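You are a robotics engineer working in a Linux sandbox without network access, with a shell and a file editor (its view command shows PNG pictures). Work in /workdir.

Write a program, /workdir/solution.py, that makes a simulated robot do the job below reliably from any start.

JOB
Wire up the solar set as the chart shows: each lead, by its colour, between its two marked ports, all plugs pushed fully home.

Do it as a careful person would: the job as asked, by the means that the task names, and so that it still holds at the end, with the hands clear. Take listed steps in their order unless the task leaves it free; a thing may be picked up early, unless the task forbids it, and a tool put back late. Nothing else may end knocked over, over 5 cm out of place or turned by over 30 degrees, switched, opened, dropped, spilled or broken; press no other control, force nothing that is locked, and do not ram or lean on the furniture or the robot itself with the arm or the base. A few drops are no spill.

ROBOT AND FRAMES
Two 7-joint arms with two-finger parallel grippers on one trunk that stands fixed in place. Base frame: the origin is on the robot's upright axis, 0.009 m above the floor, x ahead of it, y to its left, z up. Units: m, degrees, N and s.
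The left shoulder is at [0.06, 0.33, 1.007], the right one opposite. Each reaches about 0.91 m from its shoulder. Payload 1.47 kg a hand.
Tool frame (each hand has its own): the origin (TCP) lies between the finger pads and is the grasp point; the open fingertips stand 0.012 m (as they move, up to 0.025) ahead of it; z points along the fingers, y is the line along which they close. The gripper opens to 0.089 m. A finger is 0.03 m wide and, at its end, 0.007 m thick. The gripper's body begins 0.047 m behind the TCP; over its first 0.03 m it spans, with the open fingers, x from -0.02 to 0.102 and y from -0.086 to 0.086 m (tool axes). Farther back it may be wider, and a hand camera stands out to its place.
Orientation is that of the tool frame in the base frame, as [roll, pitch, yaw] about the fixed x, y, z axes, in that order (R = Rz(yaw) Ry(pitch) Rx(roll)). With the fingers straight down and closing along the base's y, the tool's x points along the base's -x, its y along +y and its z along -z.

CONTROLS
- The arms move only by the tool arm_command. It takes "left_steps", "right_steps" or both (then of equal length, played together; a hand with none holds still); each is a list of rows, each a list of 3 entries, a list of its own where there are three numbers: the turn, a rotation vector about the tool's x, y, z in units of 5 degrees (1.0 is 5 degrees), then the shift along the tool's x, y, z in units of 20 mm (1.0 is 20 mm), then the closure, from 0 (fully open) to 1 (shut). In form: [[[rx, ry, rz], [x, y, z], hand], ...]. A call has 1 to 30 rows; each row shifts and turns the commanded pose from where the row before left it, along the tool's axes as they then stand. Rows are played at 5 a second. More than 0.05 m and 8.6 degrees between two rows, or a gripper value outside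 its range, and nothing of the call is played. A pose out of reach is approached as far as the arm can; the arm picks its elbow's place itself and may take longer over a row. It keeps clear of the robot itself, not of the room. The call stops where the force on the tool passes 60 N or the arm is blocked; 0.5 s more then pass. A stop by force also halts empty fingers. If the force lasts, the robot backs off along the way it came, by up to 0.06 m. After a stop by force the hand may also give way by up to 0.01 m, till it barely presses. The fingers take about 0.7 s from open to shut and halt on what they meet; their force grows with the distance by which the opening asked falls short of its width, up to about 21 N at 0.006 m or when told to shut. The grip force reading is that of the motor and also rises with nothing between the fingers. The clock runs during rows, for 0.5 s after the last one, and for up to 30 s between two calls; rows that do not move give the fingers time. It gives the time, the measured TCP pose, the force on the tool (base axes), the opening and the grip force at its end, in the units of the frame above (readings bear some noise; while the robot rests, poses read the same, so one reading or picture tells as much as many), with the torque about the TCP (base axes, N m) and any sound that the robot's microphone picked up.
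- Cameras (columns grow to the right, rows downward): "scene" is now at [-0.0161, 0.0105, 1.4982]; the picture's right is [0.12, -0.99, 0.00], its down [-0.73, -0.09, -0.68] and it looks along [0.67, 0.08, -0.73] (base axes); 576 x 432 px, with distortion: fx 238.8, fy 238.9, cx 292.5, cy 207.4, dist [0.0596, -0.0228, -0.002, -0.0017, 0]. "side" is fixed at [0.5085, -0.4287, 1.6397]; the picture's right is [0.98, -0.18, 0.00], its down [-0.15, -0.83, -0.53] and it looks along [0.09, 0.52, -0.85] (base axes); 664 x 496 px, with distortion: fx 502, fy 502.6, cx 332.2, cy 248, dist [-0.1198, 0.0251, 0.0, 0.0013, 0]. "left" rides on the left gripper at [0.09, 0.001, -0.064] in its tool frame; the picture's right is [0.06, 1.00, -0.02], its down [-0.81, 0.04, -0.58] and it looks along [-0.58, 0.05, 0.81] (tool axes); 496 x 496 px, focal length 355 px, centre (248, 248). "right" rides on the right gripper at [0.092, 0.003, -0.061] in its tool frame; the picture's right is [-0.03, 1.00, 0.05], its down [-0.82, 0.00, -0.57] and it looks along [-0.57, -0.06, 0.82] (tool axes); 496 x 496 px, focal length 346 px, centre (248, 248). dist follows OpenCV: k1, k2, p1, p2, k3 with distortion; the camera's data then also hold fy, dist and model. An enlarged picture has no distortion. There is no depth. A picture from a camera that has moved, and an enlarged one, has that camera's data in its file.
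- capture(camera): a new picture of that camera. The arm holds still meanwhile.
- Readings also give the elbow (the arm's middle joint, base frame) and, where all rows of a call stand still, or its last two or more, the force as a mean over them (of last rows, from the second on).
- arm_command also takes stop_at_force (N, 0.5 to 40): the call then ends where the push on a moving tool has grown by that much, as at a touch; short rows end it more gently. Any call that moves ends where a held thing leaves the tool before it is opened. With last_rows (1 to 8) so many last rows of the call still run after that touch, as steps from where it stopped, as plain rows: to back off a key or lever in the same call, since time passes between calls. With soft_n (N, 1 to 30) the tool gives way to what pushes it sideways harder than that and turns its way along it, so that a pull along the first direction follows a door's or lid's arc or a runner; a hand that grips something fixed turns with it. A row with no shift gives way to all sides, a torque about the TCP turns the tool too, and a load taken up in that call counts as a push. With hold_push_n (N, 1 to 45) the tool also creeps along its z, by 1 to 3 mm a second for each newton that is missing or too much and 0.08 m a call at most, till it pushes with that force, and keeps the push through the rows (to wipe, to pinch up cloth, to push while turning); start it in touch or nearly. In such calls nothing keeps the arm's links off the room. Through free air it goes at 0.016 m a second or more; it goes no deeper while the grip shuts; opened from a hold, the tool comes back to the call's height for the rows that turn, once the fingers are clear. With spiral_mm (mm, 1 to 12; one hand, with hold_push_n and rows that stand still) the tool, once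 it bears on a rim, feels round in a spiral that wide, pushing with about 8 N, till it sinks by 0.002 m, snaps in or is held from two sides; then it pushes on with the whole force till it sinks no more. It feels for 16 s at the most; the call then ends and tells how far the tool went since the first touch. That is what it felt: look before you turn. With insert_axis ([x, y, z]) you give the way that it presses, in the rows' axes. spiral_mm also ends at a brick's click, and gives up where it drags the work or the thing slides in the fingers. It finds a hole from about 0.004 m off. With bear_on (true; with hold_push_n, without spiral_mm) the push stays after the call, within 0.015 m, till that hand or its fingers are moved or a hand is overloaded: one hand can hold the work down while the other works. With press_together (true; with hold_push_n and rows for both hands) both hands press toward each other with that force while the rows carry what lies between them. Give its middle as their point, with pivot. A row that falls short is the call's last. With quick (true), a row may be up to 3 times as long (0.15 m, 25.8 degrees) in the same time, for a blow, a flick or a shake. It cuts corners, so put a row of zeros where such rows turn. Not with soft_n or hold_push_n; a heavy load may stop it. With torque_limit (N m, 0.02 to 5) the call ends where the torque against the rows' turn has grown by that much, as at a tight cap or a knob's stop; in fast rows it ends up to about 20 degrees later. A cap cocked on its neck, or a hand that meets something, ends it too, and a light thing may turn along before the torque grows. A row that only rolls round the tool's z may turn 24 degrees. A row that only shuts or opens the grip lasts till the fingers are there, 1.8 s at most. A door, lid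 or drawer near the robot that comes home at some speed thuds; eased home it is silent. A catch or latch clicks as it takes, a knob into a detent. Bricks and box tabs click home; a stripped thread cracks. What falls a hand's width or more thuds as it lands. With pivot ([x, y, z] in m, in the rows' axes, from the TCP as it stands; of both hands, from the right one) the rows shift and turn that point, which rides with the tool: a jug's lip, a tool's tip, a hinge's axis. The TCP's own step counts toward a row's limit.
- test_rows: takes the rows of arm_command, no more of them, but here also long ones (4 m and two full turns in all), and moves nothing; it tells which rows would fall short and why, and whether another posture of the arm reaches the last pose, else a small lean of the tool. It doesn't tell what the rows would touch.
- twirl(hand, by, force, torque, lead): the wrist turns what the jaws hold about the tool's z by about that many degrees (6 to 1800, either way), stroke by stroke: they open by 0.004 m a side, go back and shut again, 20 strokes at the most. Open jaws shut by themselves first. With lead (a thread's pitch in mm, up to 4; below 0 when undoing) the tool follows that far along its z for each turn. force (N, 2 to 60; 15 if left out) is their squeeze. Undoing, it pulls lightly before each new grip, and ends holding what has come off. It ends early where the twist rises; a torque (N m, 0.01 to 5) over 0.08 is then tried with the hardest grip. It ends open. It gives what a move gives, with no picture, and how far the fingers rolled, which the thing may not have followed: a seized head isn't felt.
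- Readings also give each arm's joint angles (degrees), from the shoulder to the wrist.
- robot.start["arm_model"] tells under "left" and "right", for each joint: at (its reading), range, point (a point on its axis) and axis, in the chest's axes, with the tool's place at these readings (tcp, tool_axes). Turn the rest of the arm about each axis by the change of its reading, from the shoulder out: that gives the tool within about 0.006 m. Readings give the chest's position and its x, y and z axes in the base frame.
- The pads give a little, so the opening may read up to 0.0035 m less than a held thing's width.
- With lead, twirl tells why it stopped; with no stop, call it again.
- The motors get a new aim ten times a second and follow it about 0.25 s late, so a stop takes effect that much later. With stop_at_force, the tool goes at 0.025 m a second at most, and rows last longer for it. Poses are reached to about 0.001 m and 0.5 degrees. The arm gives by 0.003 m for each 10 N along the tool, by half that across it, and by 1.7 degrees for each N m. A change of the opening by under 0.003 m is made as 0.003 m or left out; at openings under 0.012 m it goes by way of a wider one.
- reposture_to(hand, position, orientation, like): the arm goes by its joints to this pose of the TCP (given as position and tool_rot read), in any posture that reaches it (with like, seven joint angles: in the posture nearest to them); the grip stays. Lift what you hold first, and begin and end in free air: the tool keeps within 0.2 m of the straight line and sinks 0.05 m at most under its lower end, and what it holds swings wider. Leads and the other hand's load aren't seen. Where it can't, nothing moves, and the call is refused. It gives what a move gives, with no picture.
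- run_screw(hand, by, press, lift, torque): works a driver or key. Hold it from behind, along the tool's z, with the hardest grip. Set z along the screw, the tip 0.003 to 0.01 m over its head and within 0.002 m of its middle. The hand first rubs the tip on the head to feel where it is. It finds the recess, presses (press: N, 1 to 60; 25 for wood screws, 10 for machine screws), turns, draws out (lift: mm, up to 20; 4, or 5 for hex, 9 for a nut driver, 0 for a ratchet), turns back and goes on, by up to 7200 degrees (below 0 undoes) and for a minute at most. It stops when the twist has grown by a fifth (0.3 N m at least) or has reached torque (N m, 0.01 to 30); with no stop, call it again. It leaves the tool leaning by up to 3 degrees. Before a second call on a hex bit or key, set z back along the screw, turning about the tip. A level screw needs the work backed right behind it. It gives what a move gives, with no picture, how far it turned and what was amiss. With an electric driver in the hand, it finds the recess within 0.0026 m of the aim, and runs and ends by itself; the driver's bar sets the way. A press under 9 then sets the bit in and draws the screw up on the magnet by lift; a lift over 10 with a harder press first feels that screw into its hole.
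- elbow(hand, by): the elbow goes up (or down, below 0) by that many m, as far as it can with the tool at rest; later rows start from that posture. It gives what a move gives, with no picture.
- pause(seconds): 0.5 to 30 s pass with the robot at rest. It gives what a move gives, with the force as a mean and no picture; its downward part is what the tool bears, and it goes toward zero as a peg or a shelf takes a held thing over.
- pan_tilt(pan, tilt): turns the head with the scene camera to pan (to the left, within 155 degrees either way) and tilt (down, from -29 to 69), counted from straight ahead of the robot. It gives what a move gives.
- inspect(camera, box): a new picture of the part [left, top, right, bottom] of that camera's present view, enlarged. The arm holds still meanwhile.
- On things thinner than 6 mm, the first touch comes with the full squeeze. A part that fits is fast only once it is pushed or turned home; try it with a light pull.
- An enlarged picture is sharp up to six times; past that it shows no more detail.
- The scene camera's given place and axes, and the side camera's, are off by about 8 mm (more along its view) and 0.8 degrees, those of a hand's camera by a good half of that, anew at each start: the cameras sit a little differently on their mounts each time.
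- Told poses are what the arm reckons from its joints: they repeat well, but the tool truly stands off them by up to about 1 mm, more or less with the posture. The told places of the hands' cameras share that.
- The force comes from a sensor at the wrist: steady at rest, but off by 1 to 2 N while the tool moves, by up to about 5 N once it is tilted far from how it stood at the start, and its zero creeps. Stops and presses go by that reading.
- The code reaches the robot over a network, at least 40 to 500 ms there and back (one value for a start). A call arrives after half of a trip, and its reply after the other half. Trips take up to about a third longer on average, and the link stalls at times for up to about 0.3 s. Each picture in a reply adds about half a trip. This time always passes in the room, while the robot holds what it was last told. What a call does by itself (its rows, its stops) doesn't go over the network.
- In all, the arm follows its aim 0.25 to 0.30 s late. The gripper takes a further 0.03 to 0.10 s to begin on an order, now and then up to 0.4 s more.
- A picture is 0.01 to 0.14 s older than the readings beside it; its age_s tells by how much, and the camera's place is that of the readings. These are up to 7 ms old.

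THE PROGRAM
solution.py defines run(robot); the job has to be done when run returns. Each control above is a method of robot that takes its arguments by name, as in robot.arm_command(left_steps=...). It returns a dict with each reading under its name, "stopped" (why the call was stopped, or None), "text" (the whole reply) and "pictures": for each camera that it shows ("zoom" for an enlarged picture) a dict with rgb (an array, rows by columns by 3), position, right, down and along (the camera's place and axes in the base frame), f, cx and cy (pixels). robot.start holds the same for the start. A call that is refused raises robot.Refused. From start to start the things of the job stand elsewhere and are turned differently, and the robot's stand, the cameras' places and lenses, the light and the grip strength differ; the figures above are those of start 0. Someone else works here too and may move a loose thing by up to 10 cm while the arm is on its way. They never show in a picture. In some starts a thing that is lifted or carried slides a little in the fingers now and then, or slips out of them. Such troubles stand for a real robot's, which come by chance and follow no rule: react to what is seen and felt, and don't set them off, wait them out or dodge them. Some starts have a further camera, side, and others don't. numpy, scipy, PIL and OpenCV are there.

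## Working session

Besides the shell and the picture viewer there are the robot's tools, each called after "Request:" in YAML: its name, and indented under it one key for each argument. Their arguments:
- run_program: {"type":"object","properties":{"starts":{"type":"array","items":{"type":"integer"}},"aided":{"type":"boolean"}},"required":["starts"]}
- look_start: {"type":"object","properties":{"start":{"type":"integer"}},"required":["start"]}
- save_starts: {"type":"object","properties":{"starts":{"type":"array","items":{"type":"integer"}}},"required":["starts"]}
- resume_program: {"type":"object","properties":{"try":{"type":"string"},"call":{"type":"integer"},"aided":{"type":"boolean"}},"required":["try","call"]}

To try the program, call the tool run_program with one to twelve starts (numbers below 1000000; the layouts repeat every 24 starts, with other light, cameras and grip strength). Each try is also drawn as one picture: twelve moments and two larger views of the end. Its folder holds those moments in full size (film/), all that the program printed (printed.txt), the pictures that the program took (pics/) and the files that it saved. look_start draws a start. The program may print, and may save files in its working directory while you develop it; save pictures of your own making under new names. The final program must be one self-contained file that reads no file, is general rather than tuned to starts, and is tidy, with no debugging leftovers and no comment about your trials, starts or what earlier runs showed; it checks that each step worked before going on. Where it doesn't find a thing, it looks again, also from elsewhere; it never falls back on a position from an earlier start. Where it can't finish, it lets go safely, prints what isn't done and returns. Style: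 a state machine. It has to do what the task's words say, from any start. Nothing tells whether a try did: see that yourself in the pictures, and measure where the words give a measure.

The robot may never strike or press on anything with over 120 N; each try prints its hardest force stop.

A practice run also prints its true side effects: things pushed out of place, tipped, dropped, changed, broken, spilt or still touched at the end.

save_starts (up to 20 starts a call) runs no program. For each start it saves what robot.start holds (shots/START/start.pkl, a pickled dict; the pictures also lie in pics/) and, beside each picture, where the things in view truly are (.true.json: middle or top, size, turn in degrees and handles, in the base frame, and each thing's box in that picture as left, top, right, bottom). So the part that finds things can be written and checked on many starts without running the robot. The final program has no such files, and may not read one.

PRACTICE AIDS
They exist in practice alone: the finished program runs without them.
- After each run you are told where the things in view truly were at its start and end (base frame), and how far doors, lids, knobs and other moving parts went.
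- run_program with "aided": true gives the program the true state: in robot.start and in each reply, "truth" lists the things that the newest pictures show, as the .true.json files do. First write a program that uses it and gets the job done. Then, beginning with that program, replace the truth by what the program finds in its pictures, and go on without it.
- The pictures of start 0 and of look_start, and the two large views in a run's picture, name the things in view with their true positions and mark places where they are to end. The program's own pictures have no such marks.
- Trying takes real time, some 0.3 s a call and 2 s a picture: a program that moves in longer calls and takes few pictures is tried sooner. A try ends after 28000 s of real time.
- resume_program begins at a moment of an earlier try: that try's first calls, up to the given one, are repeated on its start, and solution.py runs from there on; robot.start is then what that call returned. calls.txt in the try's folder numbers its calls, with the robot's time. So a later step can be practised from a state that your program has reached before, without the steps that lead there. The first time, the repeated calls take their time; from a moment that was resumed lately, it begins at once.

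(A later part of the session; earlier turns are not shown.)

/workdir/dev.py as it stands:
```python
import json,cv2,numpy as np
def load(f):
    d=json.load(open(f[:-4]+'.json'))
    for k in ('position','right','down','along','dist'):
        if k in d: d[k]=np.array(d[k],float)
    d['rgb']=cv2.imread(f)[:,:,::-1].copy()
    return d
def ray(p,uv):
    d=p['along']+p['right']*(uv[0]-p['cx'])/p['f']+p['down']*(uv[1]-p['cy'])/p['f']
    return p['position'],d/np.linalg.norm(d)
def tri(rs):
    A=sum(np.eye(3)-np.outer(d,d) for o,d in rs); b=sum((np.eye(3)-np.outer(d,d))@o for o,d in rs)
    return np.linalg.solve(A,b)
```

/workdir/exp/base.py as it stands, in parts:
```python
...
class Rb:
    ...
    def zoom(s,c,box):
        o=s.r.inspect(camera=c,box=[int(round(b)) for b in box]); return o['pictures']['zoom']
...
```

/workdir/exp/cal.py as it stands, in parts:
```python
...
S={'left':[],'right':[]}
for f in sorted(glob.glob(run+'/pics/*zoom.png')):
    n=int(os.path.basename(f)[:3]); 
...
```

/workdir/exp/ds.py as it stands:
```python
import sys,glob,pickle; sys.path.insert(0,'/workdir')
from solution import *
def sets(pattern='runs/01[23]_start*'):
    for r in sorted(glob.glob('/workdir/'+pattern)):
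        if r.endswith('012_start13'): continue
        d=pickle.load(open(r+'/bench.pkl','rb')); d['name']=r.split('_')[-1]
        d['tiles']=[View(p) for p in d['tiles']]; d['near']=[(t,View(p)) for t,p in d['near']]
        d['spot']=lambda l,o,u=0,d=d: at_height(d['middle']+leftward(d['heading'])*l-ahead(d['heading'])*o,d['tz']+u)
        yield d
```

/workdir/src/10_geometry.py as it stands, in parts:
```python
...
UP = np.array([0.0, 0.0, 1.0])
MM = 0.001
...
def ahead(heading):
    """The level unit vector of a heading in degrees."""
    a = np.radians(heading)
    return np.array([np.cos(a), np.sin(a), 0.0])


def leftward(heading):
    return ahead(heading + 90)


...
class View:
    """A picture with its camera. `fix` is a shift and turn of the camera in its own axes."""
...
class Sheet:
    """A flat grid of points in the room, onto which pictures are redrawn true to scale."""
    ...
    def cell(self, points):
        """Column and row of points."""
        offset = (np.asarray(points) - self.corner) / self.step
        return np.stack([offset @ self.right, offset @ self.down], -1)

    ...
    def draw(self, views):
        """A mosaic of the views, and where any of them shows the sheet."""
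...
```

View /workdir/v/a1.png

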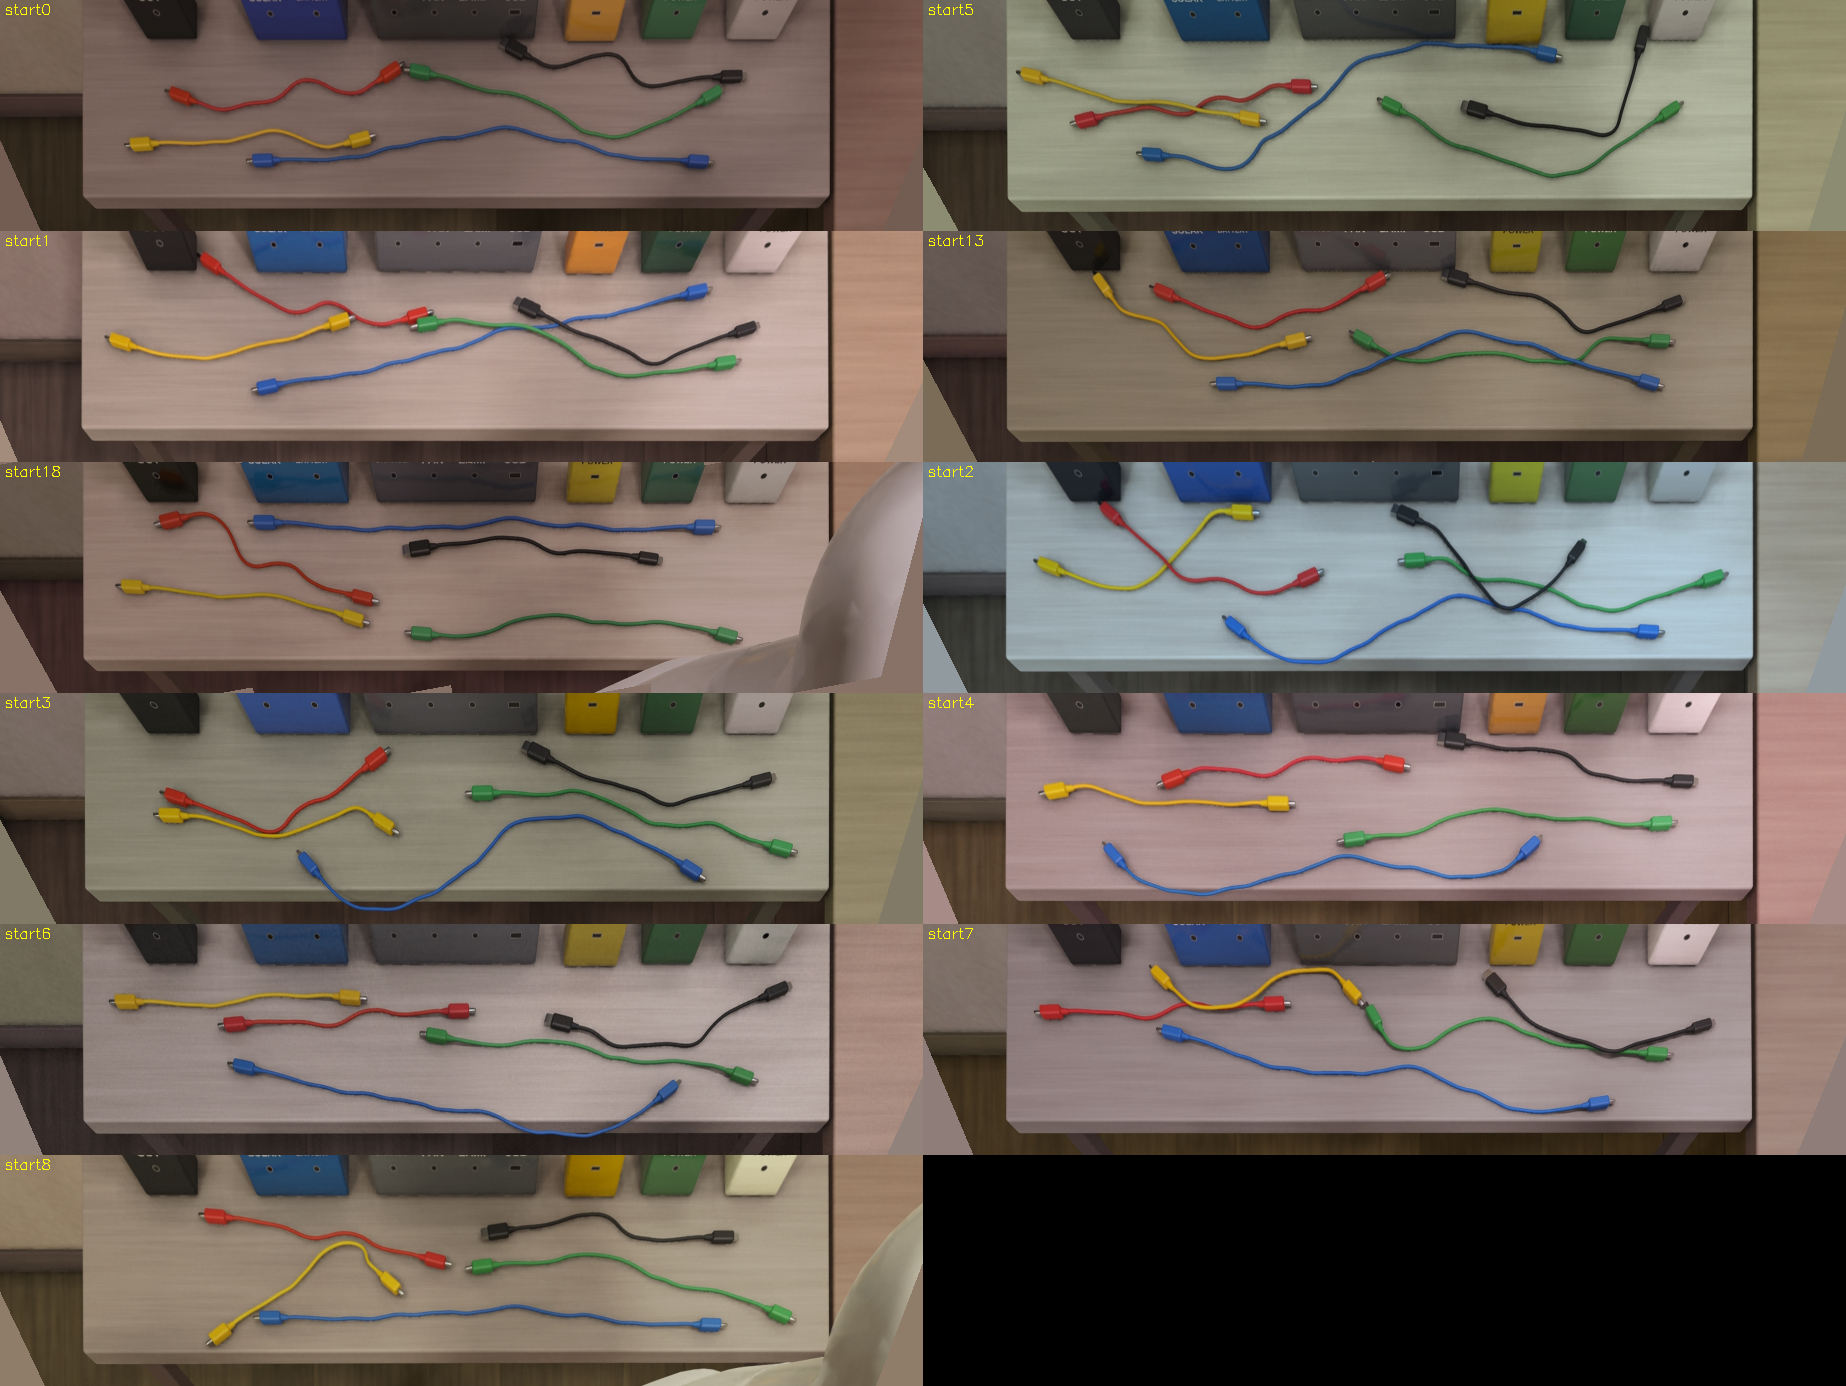

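```bash
cd /workdir && python3 - <<'EOF'
import sys; sys.path.insert(0,'/workdir/exp')
from ds import *
from dev import load
ims=[]
for d in sets('runs/013_start[46]'):
    r='runs/013_'+d['name']
    vs=[View(load(f)) for f in sorted(glob.glob(r+'/pics/*zoom.png'))[:4]]
    sh=Sheet(d['spot'](0,0,0.14),-leftward(d['heading']),-UP,1.0,0.36,0.6*MM)
    im=np.clip(sh.draw(vs)[0]*1.3,0,255).astype(np.uint8).copy()
    for z in np.arange(0,0.31,0.05):
        c=sh.cell(d['spot'](0.5,0,z)); cv2.line(im,(0,int(c[1])),(im.shape[1],int(c[1])),(255,255,0),1); cv2.putText(im,'%.2f'%z,(2,int(c[1])),0,0.5,(255,255,0))
    for l in np.arange(-0.5,0.5,0.1):
        c=sh.cell(d['spot'](l,0,0)); cv2.putText(im,'|%.1f'%l,(int(c[0]),int(c[1])+15),0,0.5,(255,255,0))
    ims.append(im)
cv2.imwrite('v/a1.png',ims[0][...,::-1])
EOF
ls runs/006_start0/film runs/007_start0/pics runs/008_start0/pics | head -70 | tr '\n' ' '
```

```text
runs/006_start0/film: 00_0s.png 01_6s.png 02_12s.png 03_18s.png 04_25s.png 05_31s.png 06_31s.png 07_36s.png 08_42s.png 09_48s.png 10_54s.png 11_56s.png  runs/007_start0/pics: 057_zoom.json 057_zoom.png 062_right.json 062_right.png 065_right.json 065_right.png 069_right.json 069_right.png 073_right.json 073_right.png 076_right.json 076_right.png 079_right.json 079_right.png 081_right.json 081_right.png 083_right.json 083_right.png 085_right.json 085_right.png 088_right.json 088_right.png 090_right.json 090_right.png 092_right.json 092_right.png 094_right.json 094_right.png 097_right.json 097_right.png 099_right.json 099_right.png 101_right.json 101_right.png 103_right.json 103_right.png 106_right.json 106_right.png 108_right.json 108_right.png 109_right.json 109_right.png 110_zoom.json 110_zoom.png 112_right.json 112_right.png 114_right.json 114_right.png 115_zoom.json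 115_zoom.png  runs/008_start0/pics: 058_zoom.json 058_zoom.png 063_right.json 
```

View /workdir/v/a1.png

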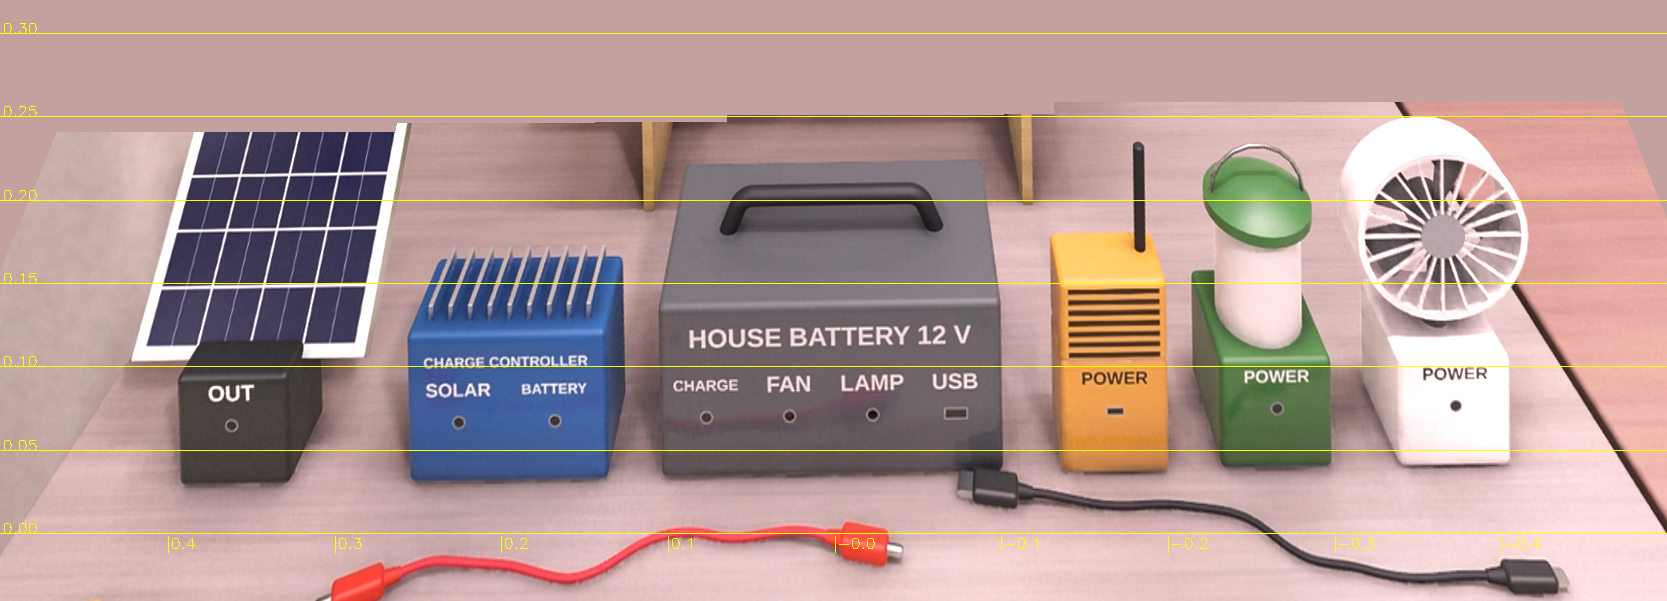

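View /workdir/runs/012_start0/pics/000_side.png

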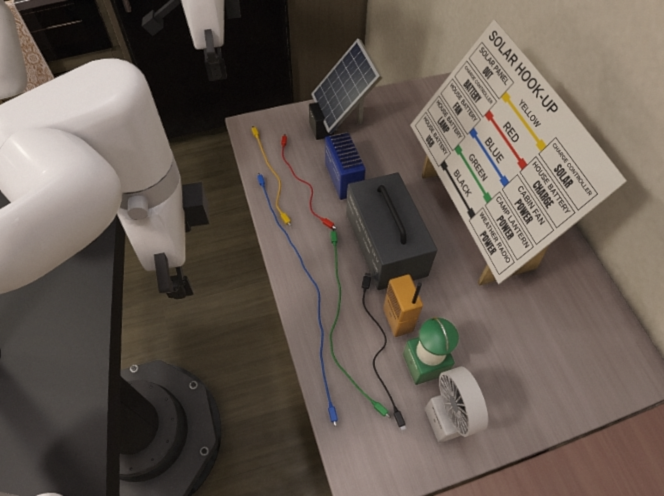

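```bash
cd /workdir && python3 - <<'EOF'
import sys; sys.path.insert(0,'/workdir/exp')
from ds import *
ims=[];oth=[]
for d in sets():
    for t,v in d['near']:
        c=np.array(t['centre']); h=t['yaw']+90
        sh=Sheet(c+UP*0.002,ahead(h),-leftward(h),0.066,0.034,0.22*MM)
        im=sh.draw([v])[0]; im=np.clip(im/np.median(im,(0,1))*150,0,255).astype(np.uint8).copy()
        cv2.putText(im,d['name'][5:]+' %s t%d'%(np.round(np.array(t['size'])*1000).astype(int),t['tilt']),(4,12),0,0.4,(255,255,0))
        for s in (-0.02,-0.01,0,0.01,0.02):
            x=int(sh.cell(c+ahead(h)*s)[0]); cv2.line(im,(x,145),(x,155),(255,255,255))
        (ims if 'black' in t['name'] else oth).append(im)
ims=ims[:20]+oth[::8][:10]
cv2.imwrite('v/a1.png',np.vstack([np.hstack(ims[i:i+5]) for i in range(0,len(ims),5)])[...,::-1])
EOF
```

```text
(no output)
```

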